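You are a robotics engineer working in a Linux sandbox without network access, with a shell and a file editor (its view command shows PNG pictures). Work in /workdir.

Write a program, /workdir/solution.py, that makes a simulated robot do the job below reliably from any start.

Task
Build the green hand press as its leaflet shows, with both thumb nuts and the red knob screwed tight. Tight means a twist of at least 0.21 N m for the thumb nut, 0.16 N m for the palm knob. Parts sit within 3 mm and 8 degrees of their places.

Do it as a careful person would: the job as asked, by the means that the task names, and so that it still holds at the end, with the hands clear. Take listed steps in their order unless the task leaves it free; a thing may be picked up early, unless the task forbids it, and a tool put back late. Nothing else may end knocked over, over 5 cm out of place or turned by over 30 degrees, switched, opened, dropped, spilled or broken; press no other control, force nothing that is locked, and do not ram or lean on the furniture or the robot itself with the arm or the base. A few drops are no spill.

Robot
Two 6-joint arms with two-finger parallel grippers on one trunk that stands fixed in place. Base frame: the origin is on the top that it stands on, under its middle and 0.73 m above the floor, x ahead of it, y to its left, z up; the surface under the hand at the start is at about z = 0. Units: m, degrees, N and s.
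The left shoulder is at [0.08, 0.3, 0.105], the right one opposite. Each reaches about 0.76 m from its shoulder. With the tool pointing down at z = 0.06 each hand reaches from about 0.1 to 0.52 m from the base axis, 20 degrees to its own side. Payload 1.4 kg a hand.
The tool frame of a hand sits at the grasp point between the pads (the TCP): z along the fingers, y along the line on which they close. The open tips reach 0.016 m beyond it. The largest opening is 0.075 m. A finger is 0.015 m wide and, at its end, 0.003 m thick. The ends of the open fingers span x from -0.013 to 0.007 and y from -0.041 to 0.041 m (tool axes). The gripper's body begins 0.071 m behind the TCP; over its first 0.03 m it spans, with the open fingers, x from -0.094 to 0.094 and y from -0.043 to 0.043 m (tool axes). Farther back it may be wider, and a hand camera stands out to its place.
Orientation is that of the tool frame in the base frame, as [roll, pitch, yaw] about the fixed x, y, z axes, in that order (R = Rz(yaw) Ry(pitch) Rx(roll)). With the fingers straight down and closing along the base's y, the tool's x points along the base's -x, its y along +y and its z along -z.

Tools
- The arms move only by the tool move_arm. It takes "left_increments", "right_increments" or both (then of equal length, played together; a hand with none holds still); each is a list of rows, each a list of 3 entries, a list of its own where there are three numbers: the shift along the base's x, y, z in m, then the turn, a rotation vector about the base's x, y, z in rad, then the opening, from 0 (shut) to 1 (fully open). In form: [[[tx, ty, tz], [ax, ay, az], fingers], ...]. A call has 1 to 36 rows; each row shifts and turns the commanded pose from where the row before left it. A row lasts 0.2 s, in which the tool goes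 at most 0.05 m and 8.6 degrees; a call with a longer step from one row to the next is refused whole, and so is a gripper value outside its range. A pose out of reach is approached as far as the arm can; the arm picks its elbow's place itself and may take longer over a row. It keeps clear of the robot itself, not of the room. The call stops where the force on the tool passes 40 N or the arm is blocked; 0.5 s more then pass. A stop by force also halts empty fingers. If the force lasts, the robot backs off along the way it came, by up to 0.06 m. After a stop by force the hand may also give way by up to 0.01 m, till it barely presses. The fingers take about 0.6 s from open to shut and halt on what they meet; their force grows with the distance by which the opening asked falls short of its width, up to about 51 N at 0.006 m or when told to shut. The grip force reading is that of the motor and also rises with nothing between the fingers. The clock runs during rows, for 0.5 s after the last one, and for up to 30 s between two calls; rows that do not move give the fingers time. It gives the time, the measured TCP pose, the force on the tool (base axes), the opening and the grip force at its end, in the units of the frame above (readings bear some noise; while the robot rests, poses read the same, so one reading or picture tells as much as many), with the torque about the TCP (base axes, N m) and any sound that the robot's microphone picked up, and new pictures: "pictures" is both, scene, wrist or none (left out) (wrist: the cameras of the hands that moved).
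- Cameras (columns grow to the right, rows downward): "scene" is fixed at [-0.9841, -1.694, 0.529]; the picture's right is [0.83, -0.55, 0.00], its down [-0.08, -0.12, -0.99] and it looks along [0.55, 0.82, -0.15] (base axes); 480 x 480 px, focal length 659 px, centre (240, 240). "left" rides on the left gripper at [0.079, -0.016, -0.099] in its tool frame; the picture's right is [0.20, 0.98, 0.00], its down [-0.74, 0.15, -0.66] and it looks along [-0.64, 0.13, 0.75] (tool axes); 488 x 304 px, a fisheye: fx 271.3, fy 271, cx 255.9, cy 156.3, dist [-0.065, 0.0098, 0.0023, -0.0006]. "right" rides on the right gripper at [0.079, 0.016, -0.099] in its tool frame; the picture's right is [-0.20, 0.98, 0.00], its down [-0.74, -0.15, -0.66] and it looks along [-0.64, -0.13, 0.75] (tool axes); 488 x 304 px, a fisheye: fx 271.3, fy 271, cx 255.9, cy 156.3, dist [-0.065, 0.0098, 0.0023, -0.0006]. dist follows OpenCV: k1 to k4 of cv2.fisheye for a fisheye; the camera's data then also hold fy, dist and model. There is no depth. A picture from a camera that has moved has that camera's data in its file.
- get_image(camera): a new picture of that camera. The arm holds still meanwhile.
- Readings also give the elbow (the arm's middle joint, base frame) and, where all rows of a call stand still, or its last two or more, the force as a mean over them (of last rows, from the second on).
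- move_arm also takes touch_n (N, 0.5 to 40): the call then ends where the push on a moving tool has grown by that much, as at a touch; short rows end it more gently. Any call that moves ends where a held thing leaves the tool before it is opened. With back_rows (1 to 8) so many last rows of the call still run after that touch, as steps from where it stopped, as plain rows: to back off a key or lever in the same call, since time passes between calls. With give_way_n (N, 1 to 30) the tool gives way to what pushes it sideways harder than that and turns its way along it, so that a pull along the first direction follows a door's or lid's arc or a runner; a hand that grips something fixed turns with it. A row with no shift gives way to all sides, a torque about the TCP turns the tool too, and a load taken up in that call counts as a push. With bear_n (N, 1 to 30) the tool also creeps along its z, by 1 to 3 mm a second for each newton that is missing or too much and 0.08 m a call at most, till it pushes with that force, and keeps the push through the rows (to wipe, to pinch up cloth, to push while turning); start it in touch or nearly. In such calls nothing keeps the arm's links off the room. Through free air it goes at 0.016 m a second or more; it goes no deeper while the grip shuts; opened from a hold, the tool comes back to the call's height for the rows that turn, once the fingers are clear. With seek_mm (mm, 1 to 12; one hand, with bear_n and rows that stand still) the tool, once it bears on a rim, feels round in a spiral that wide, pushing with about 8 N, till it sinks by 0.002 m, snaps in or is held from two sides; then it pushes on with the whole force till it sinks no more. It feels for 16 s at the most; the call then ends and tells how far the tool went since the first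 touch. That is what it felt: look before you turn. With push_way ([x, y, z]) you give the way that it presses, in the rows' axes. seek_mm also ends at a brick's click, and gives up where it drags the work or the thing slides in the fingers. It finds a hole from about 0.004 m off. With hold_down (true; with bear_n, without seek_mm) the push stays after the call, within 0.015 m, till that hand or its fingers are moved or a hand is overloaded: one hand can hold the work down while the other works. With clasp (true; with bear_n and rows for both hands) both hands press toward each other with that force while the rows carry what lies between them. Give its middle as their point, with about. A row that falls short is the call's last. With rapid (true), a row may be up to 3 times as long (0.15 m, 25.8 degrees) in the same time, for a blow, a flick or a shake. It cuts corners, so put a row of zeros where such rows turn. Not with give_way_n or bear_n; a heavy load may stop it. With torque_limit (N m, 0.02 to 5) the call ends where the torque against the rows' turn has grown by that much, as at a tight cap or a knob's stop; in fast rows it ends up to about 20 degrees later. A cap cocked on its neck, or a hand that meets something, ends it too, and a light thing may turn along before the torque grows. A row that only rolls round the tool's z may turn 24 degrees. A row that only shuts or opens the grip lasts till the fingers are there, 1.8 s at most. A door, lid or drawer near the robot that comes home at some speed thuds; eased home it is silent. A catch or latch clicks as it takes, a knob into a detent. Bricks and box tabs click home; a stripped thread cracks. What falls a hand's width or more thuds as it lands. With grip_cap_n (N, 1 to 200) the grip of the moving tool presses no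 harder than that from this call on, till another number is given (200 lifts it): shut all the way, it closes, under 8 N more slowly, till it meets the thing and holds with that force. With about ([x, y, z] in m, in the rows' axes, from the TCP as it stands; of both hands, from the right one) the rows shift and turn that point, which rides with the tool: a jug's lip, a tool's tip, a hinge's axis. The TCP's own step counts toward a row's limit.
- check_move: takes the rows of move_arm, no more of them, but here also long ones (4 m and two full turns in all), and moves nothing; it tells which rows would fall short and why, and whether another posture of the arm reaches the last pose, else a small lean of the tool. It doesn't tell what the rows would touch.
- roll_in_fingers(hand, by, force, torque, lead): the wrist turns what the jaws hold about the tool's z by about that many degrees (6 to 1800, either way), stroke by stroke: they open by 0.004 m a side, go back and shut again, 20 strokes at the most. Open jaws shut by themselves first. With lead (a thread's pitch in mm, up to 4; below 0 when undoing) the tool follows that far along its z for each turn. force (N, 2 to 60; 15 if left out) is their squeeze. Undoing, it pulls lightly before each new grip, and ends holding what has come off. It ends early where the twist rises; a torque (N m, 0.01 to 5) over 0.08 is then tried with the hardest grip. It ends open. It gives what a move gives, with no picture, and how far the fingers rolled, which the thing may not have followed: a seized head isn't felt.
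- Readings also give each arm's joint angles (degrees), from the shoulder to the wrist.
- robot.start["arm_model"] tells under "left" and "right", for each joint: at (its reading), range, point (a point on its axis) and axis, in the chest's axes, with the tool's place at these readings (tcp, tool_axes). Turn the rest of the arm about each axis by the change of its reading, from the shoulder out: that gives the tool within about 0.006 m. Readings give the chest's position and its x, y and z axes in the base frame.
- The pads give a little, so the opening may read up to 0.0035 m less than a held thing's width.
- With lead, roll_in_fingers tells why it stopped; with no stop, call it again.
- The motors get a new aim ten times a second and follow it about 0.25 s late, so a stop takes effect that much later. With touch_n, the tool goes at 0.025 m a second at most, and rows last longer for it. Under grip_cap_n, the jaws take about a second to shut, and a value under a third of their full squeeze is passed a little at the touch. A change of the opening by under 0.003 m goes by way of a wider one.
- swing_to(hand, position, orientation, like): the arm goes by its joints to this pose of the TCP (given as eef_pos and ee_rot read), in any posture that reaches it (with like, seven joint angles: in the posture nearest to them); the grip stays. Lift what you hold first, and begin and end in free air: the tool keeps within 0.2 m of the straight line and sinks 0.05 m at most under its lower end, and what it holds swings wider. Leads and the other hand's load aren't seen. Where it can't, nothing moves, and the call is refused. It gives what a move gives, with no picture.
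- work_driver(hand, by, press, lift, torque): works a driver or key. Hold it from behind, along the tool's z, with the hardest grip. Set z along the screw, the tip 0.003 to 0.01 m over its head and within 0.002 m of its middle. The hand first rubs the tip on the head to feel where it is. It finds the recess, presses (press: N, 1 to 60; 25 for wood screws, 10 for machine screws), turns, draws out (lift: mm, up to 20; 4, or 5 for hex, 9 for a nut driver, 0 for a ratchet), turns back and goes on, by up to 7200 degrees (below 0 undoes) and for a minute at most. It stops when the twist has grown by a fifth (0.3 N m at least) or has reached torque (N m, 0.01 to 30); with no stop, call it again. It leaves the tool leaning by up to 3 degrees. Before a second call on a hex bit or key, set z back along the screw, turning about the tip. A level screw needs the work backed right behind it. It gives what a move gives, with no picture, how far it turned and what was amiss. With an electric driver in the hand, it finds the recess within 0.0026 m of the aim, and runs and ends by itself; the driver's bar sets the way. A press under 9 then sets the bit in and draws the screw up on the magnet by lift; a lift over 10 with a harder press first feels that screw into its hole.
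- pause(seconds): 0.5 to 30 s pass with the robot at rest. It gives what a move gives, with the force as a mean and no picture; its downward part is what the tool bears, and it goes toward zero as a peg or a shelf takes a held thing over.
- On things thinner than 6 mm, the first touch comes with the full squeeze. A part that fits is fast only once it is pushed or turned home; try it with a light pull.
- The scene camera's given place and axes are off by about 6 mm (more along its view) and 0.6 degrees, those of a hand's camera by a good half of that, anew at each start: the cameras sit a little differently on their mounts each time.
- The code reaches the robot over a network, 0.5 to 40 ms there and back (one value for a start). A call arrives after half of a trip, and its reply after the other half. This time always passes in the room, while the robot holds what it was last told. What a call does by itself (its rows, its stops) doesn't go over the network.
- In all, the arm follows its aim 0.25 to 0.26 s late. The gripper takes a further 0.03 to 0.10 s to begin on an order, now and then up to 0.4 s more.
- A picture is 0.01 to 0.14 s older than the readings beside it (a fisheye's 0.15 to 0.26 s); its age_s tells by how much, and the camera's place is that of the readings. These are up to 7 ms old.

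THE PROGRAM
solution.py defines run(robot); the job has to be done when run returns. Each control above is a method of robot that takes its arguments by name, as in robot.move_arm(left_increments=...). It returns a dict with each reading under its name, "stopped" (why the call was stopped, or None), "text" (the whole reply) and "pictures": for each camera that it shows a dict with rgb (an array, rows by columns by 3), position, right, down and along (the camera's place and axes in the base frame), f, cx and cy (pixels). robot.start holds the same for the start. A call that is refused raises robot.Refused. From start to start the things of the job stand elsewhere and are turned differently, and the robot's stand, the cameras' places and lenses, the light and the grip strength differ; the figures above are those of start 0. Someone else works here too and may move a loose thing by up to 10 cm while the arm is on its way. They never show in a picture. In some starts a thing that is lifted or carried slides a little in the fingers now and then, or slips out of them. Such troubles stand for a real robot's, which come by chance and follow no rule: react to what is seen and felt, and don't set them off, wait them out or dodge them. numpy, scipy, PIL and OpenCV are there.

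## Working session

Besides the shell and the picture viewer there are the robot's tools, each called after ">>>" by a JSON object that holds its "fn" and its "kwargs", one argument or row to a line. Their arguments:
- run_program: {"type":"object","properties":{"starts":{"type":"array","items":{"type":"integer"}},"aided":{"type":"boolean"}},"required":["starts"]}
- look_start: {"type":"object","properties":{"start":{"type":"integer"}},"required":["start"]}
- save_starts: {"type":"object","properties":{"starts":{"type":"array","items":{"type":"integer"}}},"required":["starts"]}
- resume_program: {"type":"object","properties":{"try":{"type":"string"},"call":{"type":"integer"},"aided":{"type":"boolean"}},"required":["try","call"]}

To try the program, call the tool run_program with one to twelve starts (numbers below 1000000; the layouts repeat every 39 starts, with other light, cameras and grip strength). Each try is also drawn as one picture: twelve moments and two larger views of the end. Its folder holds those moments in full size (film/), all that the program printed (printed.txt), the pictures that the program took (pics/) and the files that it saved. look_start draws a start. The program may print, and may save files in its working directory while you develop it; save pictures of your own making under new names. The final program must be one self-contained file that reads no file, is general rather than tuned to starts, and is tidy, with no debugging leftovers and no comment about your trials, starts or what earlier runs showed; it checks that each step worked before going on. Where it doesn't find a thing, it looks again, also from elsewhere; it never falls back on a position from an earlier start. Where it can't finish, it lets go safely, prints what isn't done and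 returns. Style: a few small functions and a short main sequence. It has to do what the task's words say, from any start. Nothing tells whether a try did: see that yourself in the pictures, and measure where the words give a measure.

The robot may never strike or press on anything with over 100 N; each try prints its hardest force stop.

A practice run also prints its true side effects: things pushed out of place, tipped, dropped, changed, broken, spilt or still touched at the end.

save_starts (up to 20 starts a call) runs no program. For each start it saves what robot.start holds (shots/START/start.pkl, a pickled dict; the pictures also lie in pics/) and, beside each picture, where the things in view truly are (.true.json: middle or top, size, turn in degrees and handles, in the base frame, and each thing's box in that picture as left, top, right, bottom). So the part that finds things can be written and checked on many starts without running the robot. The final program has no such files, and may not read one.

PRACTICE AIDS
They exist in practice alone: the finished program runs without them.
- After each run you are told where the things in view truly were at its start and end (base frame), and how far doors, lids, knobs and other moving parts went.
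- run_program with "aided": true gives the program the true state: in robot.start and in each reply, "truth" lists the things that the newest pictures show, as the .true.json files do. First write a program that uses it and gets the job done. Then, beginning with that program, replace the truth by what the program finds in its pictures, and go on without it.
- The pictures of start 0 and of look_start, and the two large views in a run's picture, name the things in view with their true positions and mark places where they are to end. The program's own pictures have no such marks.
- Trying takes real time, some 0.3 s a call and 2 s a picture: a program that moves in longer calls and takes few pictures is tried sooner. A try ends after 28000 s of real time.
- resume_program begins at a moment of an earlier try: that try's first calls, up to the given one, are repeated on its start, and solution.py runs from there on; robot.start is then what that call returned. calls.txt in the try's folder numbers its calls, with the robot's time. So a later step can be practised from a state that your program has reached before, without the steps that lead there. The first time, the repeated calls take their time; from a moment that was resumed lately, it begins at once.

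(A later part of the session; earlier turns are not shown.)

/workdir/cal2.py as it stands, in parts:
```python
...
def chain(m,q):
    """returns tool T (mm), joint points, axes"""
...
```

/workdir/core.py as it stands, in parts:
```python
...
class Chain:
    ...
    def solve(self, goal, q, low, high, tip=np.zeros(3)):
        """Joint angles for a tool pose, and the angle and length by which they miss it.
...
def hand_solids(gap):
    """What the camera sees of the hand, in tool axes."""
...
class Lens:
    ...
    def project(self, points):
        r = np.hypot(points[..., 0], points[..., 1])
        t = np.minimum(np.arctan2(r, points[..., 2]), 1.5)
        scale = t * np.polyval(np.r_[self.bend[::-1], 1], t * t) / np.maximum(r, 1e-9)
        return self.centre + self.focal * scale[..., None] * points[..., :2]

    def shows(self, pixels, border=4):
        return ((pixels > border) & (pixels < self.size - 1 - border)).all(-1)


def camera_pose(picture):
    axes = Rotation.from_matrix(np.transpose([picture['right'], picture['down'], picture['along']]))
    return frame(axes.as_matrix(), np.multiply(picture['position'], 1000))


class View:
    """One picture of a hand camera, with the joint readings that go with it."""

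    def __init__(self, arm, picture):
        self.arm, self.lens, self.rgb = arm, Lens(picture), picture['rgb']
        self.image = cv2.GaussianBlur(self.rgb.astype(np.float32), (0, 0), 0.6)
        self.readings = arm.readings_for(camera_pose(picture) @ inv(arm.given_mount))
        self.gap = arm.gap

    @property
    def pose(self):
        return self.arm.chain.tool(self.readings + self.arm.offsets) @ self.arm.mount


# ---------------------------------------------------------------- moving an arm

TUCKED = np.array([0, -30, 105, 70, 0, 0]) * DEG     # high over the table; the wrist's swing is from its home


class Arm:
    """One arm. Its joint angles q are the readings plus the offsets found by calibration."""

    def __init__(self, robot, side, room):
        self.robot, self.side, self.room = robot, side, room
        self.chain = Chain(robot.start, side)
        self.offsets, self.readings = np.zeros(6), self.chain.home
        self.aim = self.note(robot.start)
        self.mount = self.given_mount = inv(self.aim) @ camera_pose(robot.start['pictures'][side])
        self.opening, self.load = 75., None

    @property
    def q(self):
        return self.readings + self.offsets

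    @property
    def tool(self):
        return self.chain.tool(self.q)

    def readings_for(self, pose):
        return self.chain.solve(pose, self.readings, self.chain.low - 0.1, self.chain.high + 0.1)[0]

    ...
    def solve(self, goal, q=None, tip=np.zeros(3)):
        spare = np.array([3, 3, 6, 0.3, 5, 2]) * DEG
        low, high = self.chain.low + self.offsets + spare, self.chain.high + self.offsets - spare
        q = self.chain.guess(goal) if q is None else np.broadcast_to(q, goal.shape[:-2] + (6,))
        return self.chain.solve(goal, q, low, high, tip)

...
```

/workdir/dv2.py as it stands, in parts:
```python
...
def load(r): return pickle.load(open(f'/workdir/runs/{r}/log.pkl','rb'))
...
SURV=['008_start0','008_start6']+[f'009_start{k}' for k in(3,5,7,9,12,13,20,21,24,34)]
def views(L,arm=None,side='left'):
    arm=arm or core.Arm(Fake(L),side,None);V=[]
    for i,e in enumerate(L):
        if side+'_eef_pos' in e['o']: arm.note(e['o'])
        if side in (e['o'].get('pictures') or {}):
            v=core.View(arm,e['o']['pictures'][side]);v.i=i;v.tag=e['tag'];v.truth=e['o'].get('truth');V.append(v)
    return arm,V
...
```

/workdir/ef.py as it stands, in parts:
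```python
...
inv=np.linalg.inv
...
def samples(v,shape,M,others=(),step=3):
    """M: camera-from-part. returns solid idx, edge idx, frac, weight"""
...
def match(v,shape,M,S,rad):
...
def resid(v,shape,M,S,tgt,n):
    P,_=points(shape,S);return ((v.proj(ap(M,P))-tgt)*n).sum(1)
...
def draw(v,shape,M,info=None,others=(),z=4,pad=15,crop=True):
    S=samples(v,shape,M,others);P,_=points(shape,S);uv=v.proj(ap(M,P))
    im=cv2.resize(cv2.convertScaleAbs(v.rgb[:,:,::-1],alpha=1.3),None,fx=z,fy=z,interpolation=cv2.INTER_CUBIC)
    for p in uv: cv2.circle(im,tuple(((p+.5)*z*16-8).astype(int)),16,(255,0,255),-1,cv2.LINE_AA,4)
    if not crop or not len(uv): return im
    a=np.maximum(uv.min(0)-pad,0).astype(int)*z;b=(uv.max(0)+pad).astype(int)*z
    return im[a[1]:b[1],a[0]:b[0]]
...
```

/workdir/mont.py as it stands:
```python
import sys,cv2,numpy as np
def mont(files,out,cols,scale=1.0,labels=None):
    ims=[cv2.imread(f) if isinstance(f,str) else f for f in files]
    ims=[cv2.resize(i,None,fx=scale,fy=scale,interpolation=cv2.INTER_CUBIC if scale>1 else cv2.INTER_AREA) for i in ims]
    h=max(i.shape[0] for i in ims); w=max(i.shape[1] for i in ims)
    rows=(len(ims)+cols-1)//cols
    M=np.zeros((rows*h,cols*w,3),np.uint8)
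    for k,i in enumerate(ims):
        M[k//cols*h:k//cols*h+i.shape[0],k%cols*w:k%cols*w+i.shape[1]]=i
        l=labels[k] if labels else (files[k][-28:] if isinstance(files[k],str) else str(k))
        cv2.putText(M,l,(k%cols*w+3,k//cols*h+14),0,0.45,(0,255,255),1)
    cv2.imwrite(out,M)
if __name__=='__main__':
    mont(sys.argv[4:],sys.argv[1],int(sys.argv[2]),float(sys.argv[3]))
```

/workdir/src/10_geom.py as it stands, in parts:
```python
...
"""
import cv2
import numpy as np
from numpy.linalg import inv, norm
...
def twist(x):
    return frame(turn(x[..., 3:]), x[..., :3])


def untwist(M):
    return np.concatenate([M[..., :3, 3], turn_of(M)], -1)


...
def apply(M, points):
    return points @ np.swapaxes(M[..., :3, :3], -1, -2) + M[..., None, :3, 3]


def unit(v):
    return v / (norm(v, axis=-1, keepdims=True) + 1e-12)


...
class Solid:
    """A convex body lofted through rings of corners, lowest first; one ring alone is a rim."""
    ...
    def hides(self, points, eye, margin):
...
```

View /workdir/tmp/m1.png

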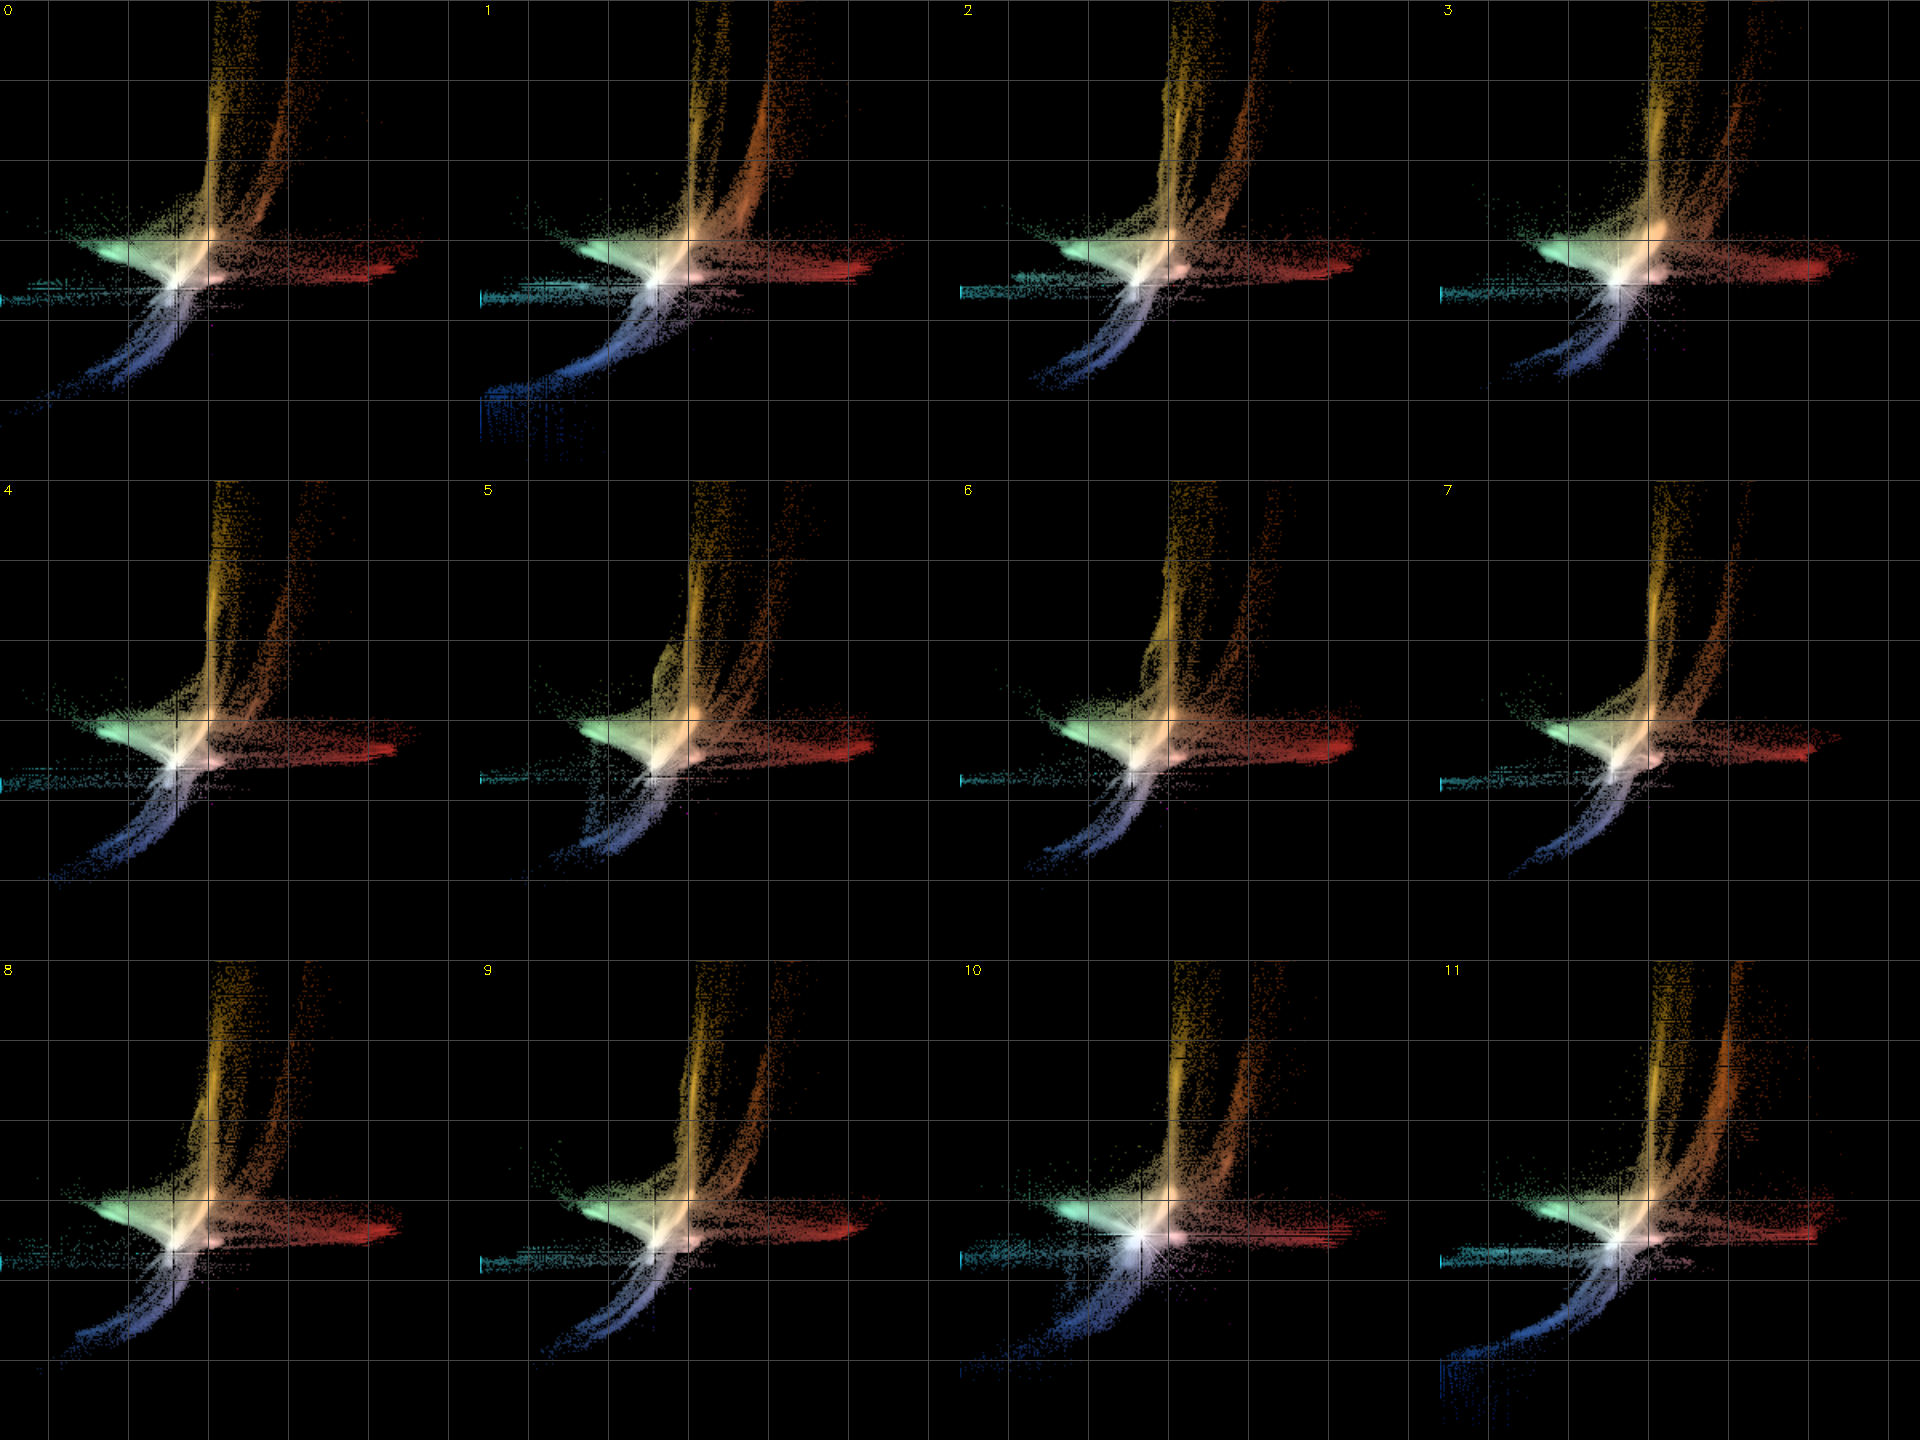

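```bash
cd /workdir
python3 - <<'EOF'
s=open('src/30_view.py').read()
i=s.index('class View:')
s=s[:i]+'''class View:
    """One picture of a hand camera, with the joint readings that go with it."""

    def __init__(self, arm, picture):
        self.arm, self.lens, self.rgb, self.gap = arm, Lens(picture), picture['rgb'], arm.gap
        self.image = cv2.GaussianBlur(self.rgb.astype(np.float32), (0, 0), 0.6)
        self.readings = arm.readings_for(camera_pose(picture) @ inv(arm.given_mount))

    @property
    def tool(self):
        return self.arm.chain.tool(self.readings + self.arm.offsets)

    @property
    def pose(self):
        return self.tool @ self.arm.mount

    @property
    def hand(self):
        return hand_solids(self.gap), self.tool

    def pixels(self, points):
        return self.lens.project(apply(inv(self.pose), points))

    def mask(self, bodies):
        """The pixels that the bodies cover."""
        mask = np.zeros(self.rgb.shape[:2], np.uint8)
        for solids, pose in bodies:
            for s in solids:
                along = np.linspace(s.starts, s.ends, 5).reshape(-1, 3)
                cv2.fillConvexPoly(mask, cv2.convexHull(np.int32(self.pixels(apply(pose, along)))), 1)
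        return mask

    def colours(self, table):
        """A mask for each colour, told by how its hue differs from the table's; and one of usable pixels."""
        logs = np.log(cv2.GaussianBlur(self.image, (0, 0), 0.6) + 4)
        u, v = logs[..., 0] - logs[..., 1] - table[0], logs[..., 1] - logs[..., 2] - table[1]
        usable = cv2.dilate(self.mask([self.hand]) | (self.image.max(2) < 3), np.ones((9, 9), np.uint8)) == 0
        wood = (abs(u - 0.3 * v) < 0.09) & (v > -0.11) & (v < 0.25) & usable
        level = logs[..., 1] - (cv2.GaussianBlur(logs[..., 1] * wood, (0, 0), 12) + 1e-3 * np.median(logs[..., 1])) / (
            cv2.GaussianBlur(np.float32(wood), (0, 0), 12) + 1e-3)
        grey = (u > -0.36) & (u < -0.09) & (v > -0.5) & (v < -0.13)
        return dict(usable=usable, table=wood, green=(u < -0.36) & (v > -0.24), yellow=(v > 0.35) & (u < 0.22),
                    red=(u > 0.4) & (v < 0.12), blue=v < -0.47, steel=grey & (level > -0.1), black=grey & (level < -0.1))


def visible_edges(lens, solids, M, covers):
    """Points on the edges that a camera sees of solids at M (camera axes), about one to three pixels."""
    eye, found = inv(M)[:3, 3], []
    for s in solids:
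        facing = [((eye - s.starts) * n).sum(1) > 0 for n in s.beside]
        rim = facing[0] != facing[1]
        k = np.nonzero(rim | (facing[0] & s.sharp))[0]
        length = norm(lens.project(apply(M, s.starts[k])) - lens.project(apply(M, s.ends[k])), axis=1) / 3
        count = np.maximum(length, 1).astype(int)
        k, n = np.repeat(k, count), np.repeat(count, count)
        share = (np.arange(len(k)) - np.repeat(np.cumsum(count) - count, count) + 0.5) / n
        way = s.ends[k] - s.starts[k]
        found.append((s.starts[k] + way * share[:, None], unit(way), s.beside[0][k] + s.beside[1][k],
                      rim[k, None] * np.array(s.tint), np.minimum(np.repeat(length, count) / n, 1)))
    edges = [np.concatenate(column) for column in zip(*found)]
    seen = lens.shows(lens.project(apply(M, edges[0])))
    for others, N, margin in [(solids, M, -0.15)] + covers:
        points, eye = apply(inv(N) @ M, edges[0]), inv(N)[:3, 3]
        for s in others:
            seen &= ~s.hides(points, eye, margin)
    return [column[seen] for column in edges]


def match_edges(view, edges, M, reach):
    """Finds each edge point in the picture, within reach pixels: its pixel, its normal and a weight."""
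    points, ways, outward, tints, weights = edges
    here, ahead, outside = (view.lens.project(apply(M, points + d)) for d in (0, 0.1 * ways, 0.1 * outward))
    along = unit(ahead - here)
    across = np.c_[-along[:, 1], along[:, 0]]
    across *= np.where(((outside - here) * across).sum(1) < 0, -1, 1)[:, None]
    steps = np.arange(-reach - 1.5, reach + 1.51, 0.5)
    lines = here[:, None] + across[:, None] * steps[:, None]
    profile = sum(cv2.remap(view.image, np.float32(lines + a * along[:, None]), None, cv2.INTER_CUBIC,
                            borderMode=cv2.BORDER_REPLICATE) for a in (-1, 0, 1)) / 3
    slope, steps = norm(profile[:, 2:] - profile[:, :-2], axis=2), steps[2:-2]
    before, middle, after = slope[:, :-2], slope[:, 1:-1], slope[:, 2:]
    hue = (np.log(np.maximum(profile, 0) + 8) * tints[:, None]).sum(2)
    leaves_hue = np.clip((hue[:, :-4] - hue[:, 4:]) / 0.1, 0.15, 1)
    score = ((middle >= before) & (middle >= after)) * leaves_hue * np.sqrt(middle) * np.exp(-0.85 * (steps / reach) ** 2)
    best = np.arange(len(points)), score.argmax(1)
    before, middle, after = before[best], middle[best], after[best]
    shift = steps[best[1]] + 0.25 * (before - after) / np.minimum(before - 2 * middle + after, -1e-6)
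    return here + across * shift[:, None], across, (score[best] > 0) * np.clip((middle - 2) / 10, 0, 1) * weights


@dataclass
class Fit:
    view: View
    M: np.ndarray           # the body in camera axes
    firmness: np.ndarray    # how firmly the edges fix each of the six ways it can move
    quality: float          # the share of its visible edges that lie on edges of the picture
    size: float             # how many edge points were visible

    @property
    def pose(self):
        return self.view.pose @ self.M


def fit(view, solids, pose, spread, covers=(), tries=3):
    """Lays the solids' edges on the picture, starting from a pose known to within spread (own axes)."""
    camera = inv(view.pose)
    covers = [(others, camera @ N, 1.5) for others, N in covers]
    expected, prior, rng = camera @ pose, np.diag(1 / np.square(spread)), np.random.default_rng(0)

    def settle(M, reaches):
        for reach in reaches:
            edges = visible_edges(view.lens, solids, M, covers)
            if len(edges[0]) < 10:
                return Fit(view, expected, np.zeros((6, 6)), 0, 0)
            points, (targets, across, weights) = edges[0], match_edges(view, edges, M, reach)
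            for _ in range(4):
                here = view.lens.project(apply(M, points))
                miss = ((here - targets) * across).sum(1)
                g = ((view.lens.project(apply(M, points + 0.01 * np.eye(3)[:, None])) - here) * across).sum(2).T / 0.01
                J, w = np.c_[g, np.cross(points, g)], weights / (1 + (5 * miss / reach) ** 2) ** 1.5
                H = J.T @ (J * w[:, None])
                M = M @ twist(-np.linalg.solve(H + prior, J.T @ (w * miss) + prior @ untwist(inv(expected) @ M)))
        return Fit(view, M, H, (weights * (abs(miss) < 0.7)).sum() / edges[4].sum(), edges[4].sum())

    best = settle(expected, (8, 6, 4, 3, 2, 2))
    for k in range(tries):
        jolt = rng.normal(size=6) * np.minimum(spread, [2, 2, 2, .015, .015, .015])
        other = settle(best.M @ twist(jolt), (5, 3, 2, 2)) if k else settle(expected, (3, 2, 2, 2))
        best = max(best, other, key=lambda f: f.quality)
    return best

'''
open('src/30_view.py','w').write(s)
s=open('src/10_geom.py').read()
s=s.replace("import cv2\n","from dataclasses import dataclass\n\nimport cv2\n")
open('src/10_geom.py','w').write(s)
EOF
cat src/[1-8]*.py > core.py; export OMP_NUM_THREADS=1; cat > fing2.py <<'EOF'
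from dv2 import *
import ef
from ef import Solid,twist,inv,samples,match,resid,View
from scipy.optimize import least_squares
def fing(gap,x0=7,x1=7,x2=7,t0=2,t1=7.5,t2=20,z1=-14,b0=-3,b1=-27,b2=-50,i1=0,i2=2,zt=16,i0=0):
    out=[]
    for s in(1,-1):
        def rg(z,xf,xb,th,i=0):
            y=sorted((s*(gap/2+i),s*(gap/2+th)));return [(xf,y[1],z),(xb,y[1],z),(xb,y[0],z),(xf,y[0],z)]
        out+=[Solid([rg(z1,x1,b1,t1,i1),rg(zt,x0,b0,t0,i0)]),Solid([rg(-42,x2,b2,t2,i2),rg(z1,x1,b1,t1,i1)])]
    for s in out: s.sharp[:]=False;s.tint=(-.4,-.4,-.4)
    return out
import inspect
p0={k:v.default for k,v in inspect.signature(fing).parameters.items() if k!='gap'}
free=['x1','x2','t0','t1','t2','z1','b0','b1','b2','i1','i2','i0']
D=[]
for r in SURV:
    L=load(r);arm,V=views(L);D.append([(View(L[v.i]['o']['pictures']['left']),v.gap,inv(arm.mount)) for v in V[:4]])
p=dict(p0);X=np.zeros((len(D),6));sc=np.array([1,1,1,.01,.01,.01])
def keep(sh,S):
    P,Tn=ef.points(sh,S);return S[(P[:,2]>-38)&((abs(P[:,2]-p['z1'])>.01))]
for rad in(12,8,5,3,2,2,2):
    E=[]
    for k,vs in enumerate(D):
        for v,g,M0 in vs[:3]:
            sh=fing(g,**p);M=M0@twist(X[k]*sc);S=keep(sh,samples(v,sh,M));E.append((k,v,g,M0,S)+match(v,sh,M,S,rad))
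    fr=free if rad<8 else []
    def f(x):
        q=dict(p);q.update(zip(fr,x));Y=x[len(fr):].reshape(-1,6)
        return np.concatenate([resid(v,fing(g,**q),M0@twist(Y[k]*sc),S,tg,n)*np.sqrt(w) for k,v,g,M0,S,tg,n,w in E]+[(Y/[3.5,3.5,3.5,.6,.6,.6]).ravel()*.3,(x[:len(fr)]-[p0[k] for k in fr])*.05])
    o=least_squares(f,np.r_[[p[k] for k in fr],X.ravel()],loss='cauchy',f_scale=rad/5,max_nfev=4)
    p.update(zip(fr,o.x));X=o.x[len(fr):].reshape(-1,6);print(rad,np.median(abs(o.fun)),{k:round(float(v),2) for k,v in p.items()})
print(X,X.mean(0),X.std(0))
ims=[]
for k in(0,1,3,10):
    for v,g,M0 in D[k][:3]: ims.append(ef.draw(v,fing(g,**p),M0@twist(X[k]*sc),crop=False,z=3)[270:760,250:1250])
mont(ims,'tmp/m1.png',3,.65)
EOF
time python3 fing2.py
```

```text
12 1.2596629816232678 {'x0': 7.0, 'x1': 7.0, 'x2': 7.0, 't0': 2.0, 't1': 7.5, 't2': 20.0, 'z1': -14.0, 'b0': -3.0, 'b1': -27.0, 'b2': -50.0, 'i1': 0.0, 'i2': 2.0, 'zt': 16.0, 'i0': 0.0}
8 0.6637296661613763 {'x0': 7.0, 'x1': 7.0, 'x2': 7.0, 't0': 2.0, 't1': 7.5, 't2': 20.0, 'z1': -14.0, 'b0': -3.0, 'b1': -27.0, 'b2': -50.0, 'i1': 0.0, 'i2': 2.0, 'zt': 16.0, 'i0': 0.0}
5 0.39942126635763375 {'x0': 7.0, 'x1': 7.23, 'x2': 8.46, 't0': 2.84, 't1': 7.59, 't2': 20.06, 'z1': -11.49, 'b0': -5.4, 'b1': -29.62, 'b2': -55.1, 'i1': 0.95, 'i2': 2.93, 'zt': 16.0, 'i0': 0.21}
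3 0.31259402007537795 {'x0': 7.0, 'x1': 7.39, 'x2': 7.69, 't0': 2.74, 't1': 7.58, 't2': 19.17, 'z1': -11.56, 'b0': -5.38, 'b1': -29.48, 'b2': -55.14, 'i1': 0.96, 'i2': 2.82, 'zt': 16.0, 'i0': 0.1}
2 0.2929814383356518 {'x0': 7.0, 'x1': 7.39, 'x2': 7.69, 't0': 2.74, 't1': 7.58, 't2': 19.17, 'z1': -11.56, 'b0': -5.38, 'b1': -29.48, 'b2': -55.14, 'i1': 0.96, 'i2': 2.82, 'zt': 16.0, 'i0': 0.1}
2 0.2929814383356518 {'x0': 7.0, 'x1': 7.39, 'x2': 7.69, 't0': 2.74, 't1': 7.58, 't2': 19.17, 'z1': -11.56, 'b0': -5.38, 'b1': -29.48, 'b2': -55.14, 'i1': 0.96, 'i2': 2.82, 'zt': 16.0, 'i0': 0.1}
2 0.2929814383356518 {'x0': 7.0, 'x1': 7.39, 'x2': 7.69, 't0': 2.74, 't1': 7.58, 't2': 19.17, 'z1': -11.56, 'b0': -5.38, 'b1': -29.48, 'b2': -55.14, 'i1': 0.96, 'i2': 2.82, 'zt': 16.0, 'i0': 0.1}
[[-3.84 -1.69  2.67 -0.23  0.25 -0.6 ]
 [-4.28 -1.08  2.92 -0.39  0.19  0.4 ]
 [ 3.62 -1.62 -6.67 -0.57  0.36 -0.75]
 [-3.57  1.97  0.23  0.1   0.48 -0.56]
 [ 3.68 -3.17 -1.48  0.54  1.11  0.32]
 [-1.31  0.75  3.28 -0.19  0.49 -0.47]
 [-0.9  -2.3  -3.15 -0.36  0.25 -0.26]
 [-0.74 -1.89  2.09  1.45  1.16  0.54]
 [-0.73 -0.4  -4.81 -0.18 -0.45  0.8 ]
 [ 1.18 -3.07 -0.84  1.56  1.03  0.07]
 [-0.76  6.35  2.93 -0.68  0.81 -0.09]
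 [-4.47 -1.08  2.23  0.27  0.1  -0.61]] [-1.01 -0.6  -0.05  0.11  0.48 -0.1 ] [2.67 2.53 3.23 0.7  0.45 0.5 ]
real	0m28.663s
user	0m28.411s
sys	0m0.207s
```

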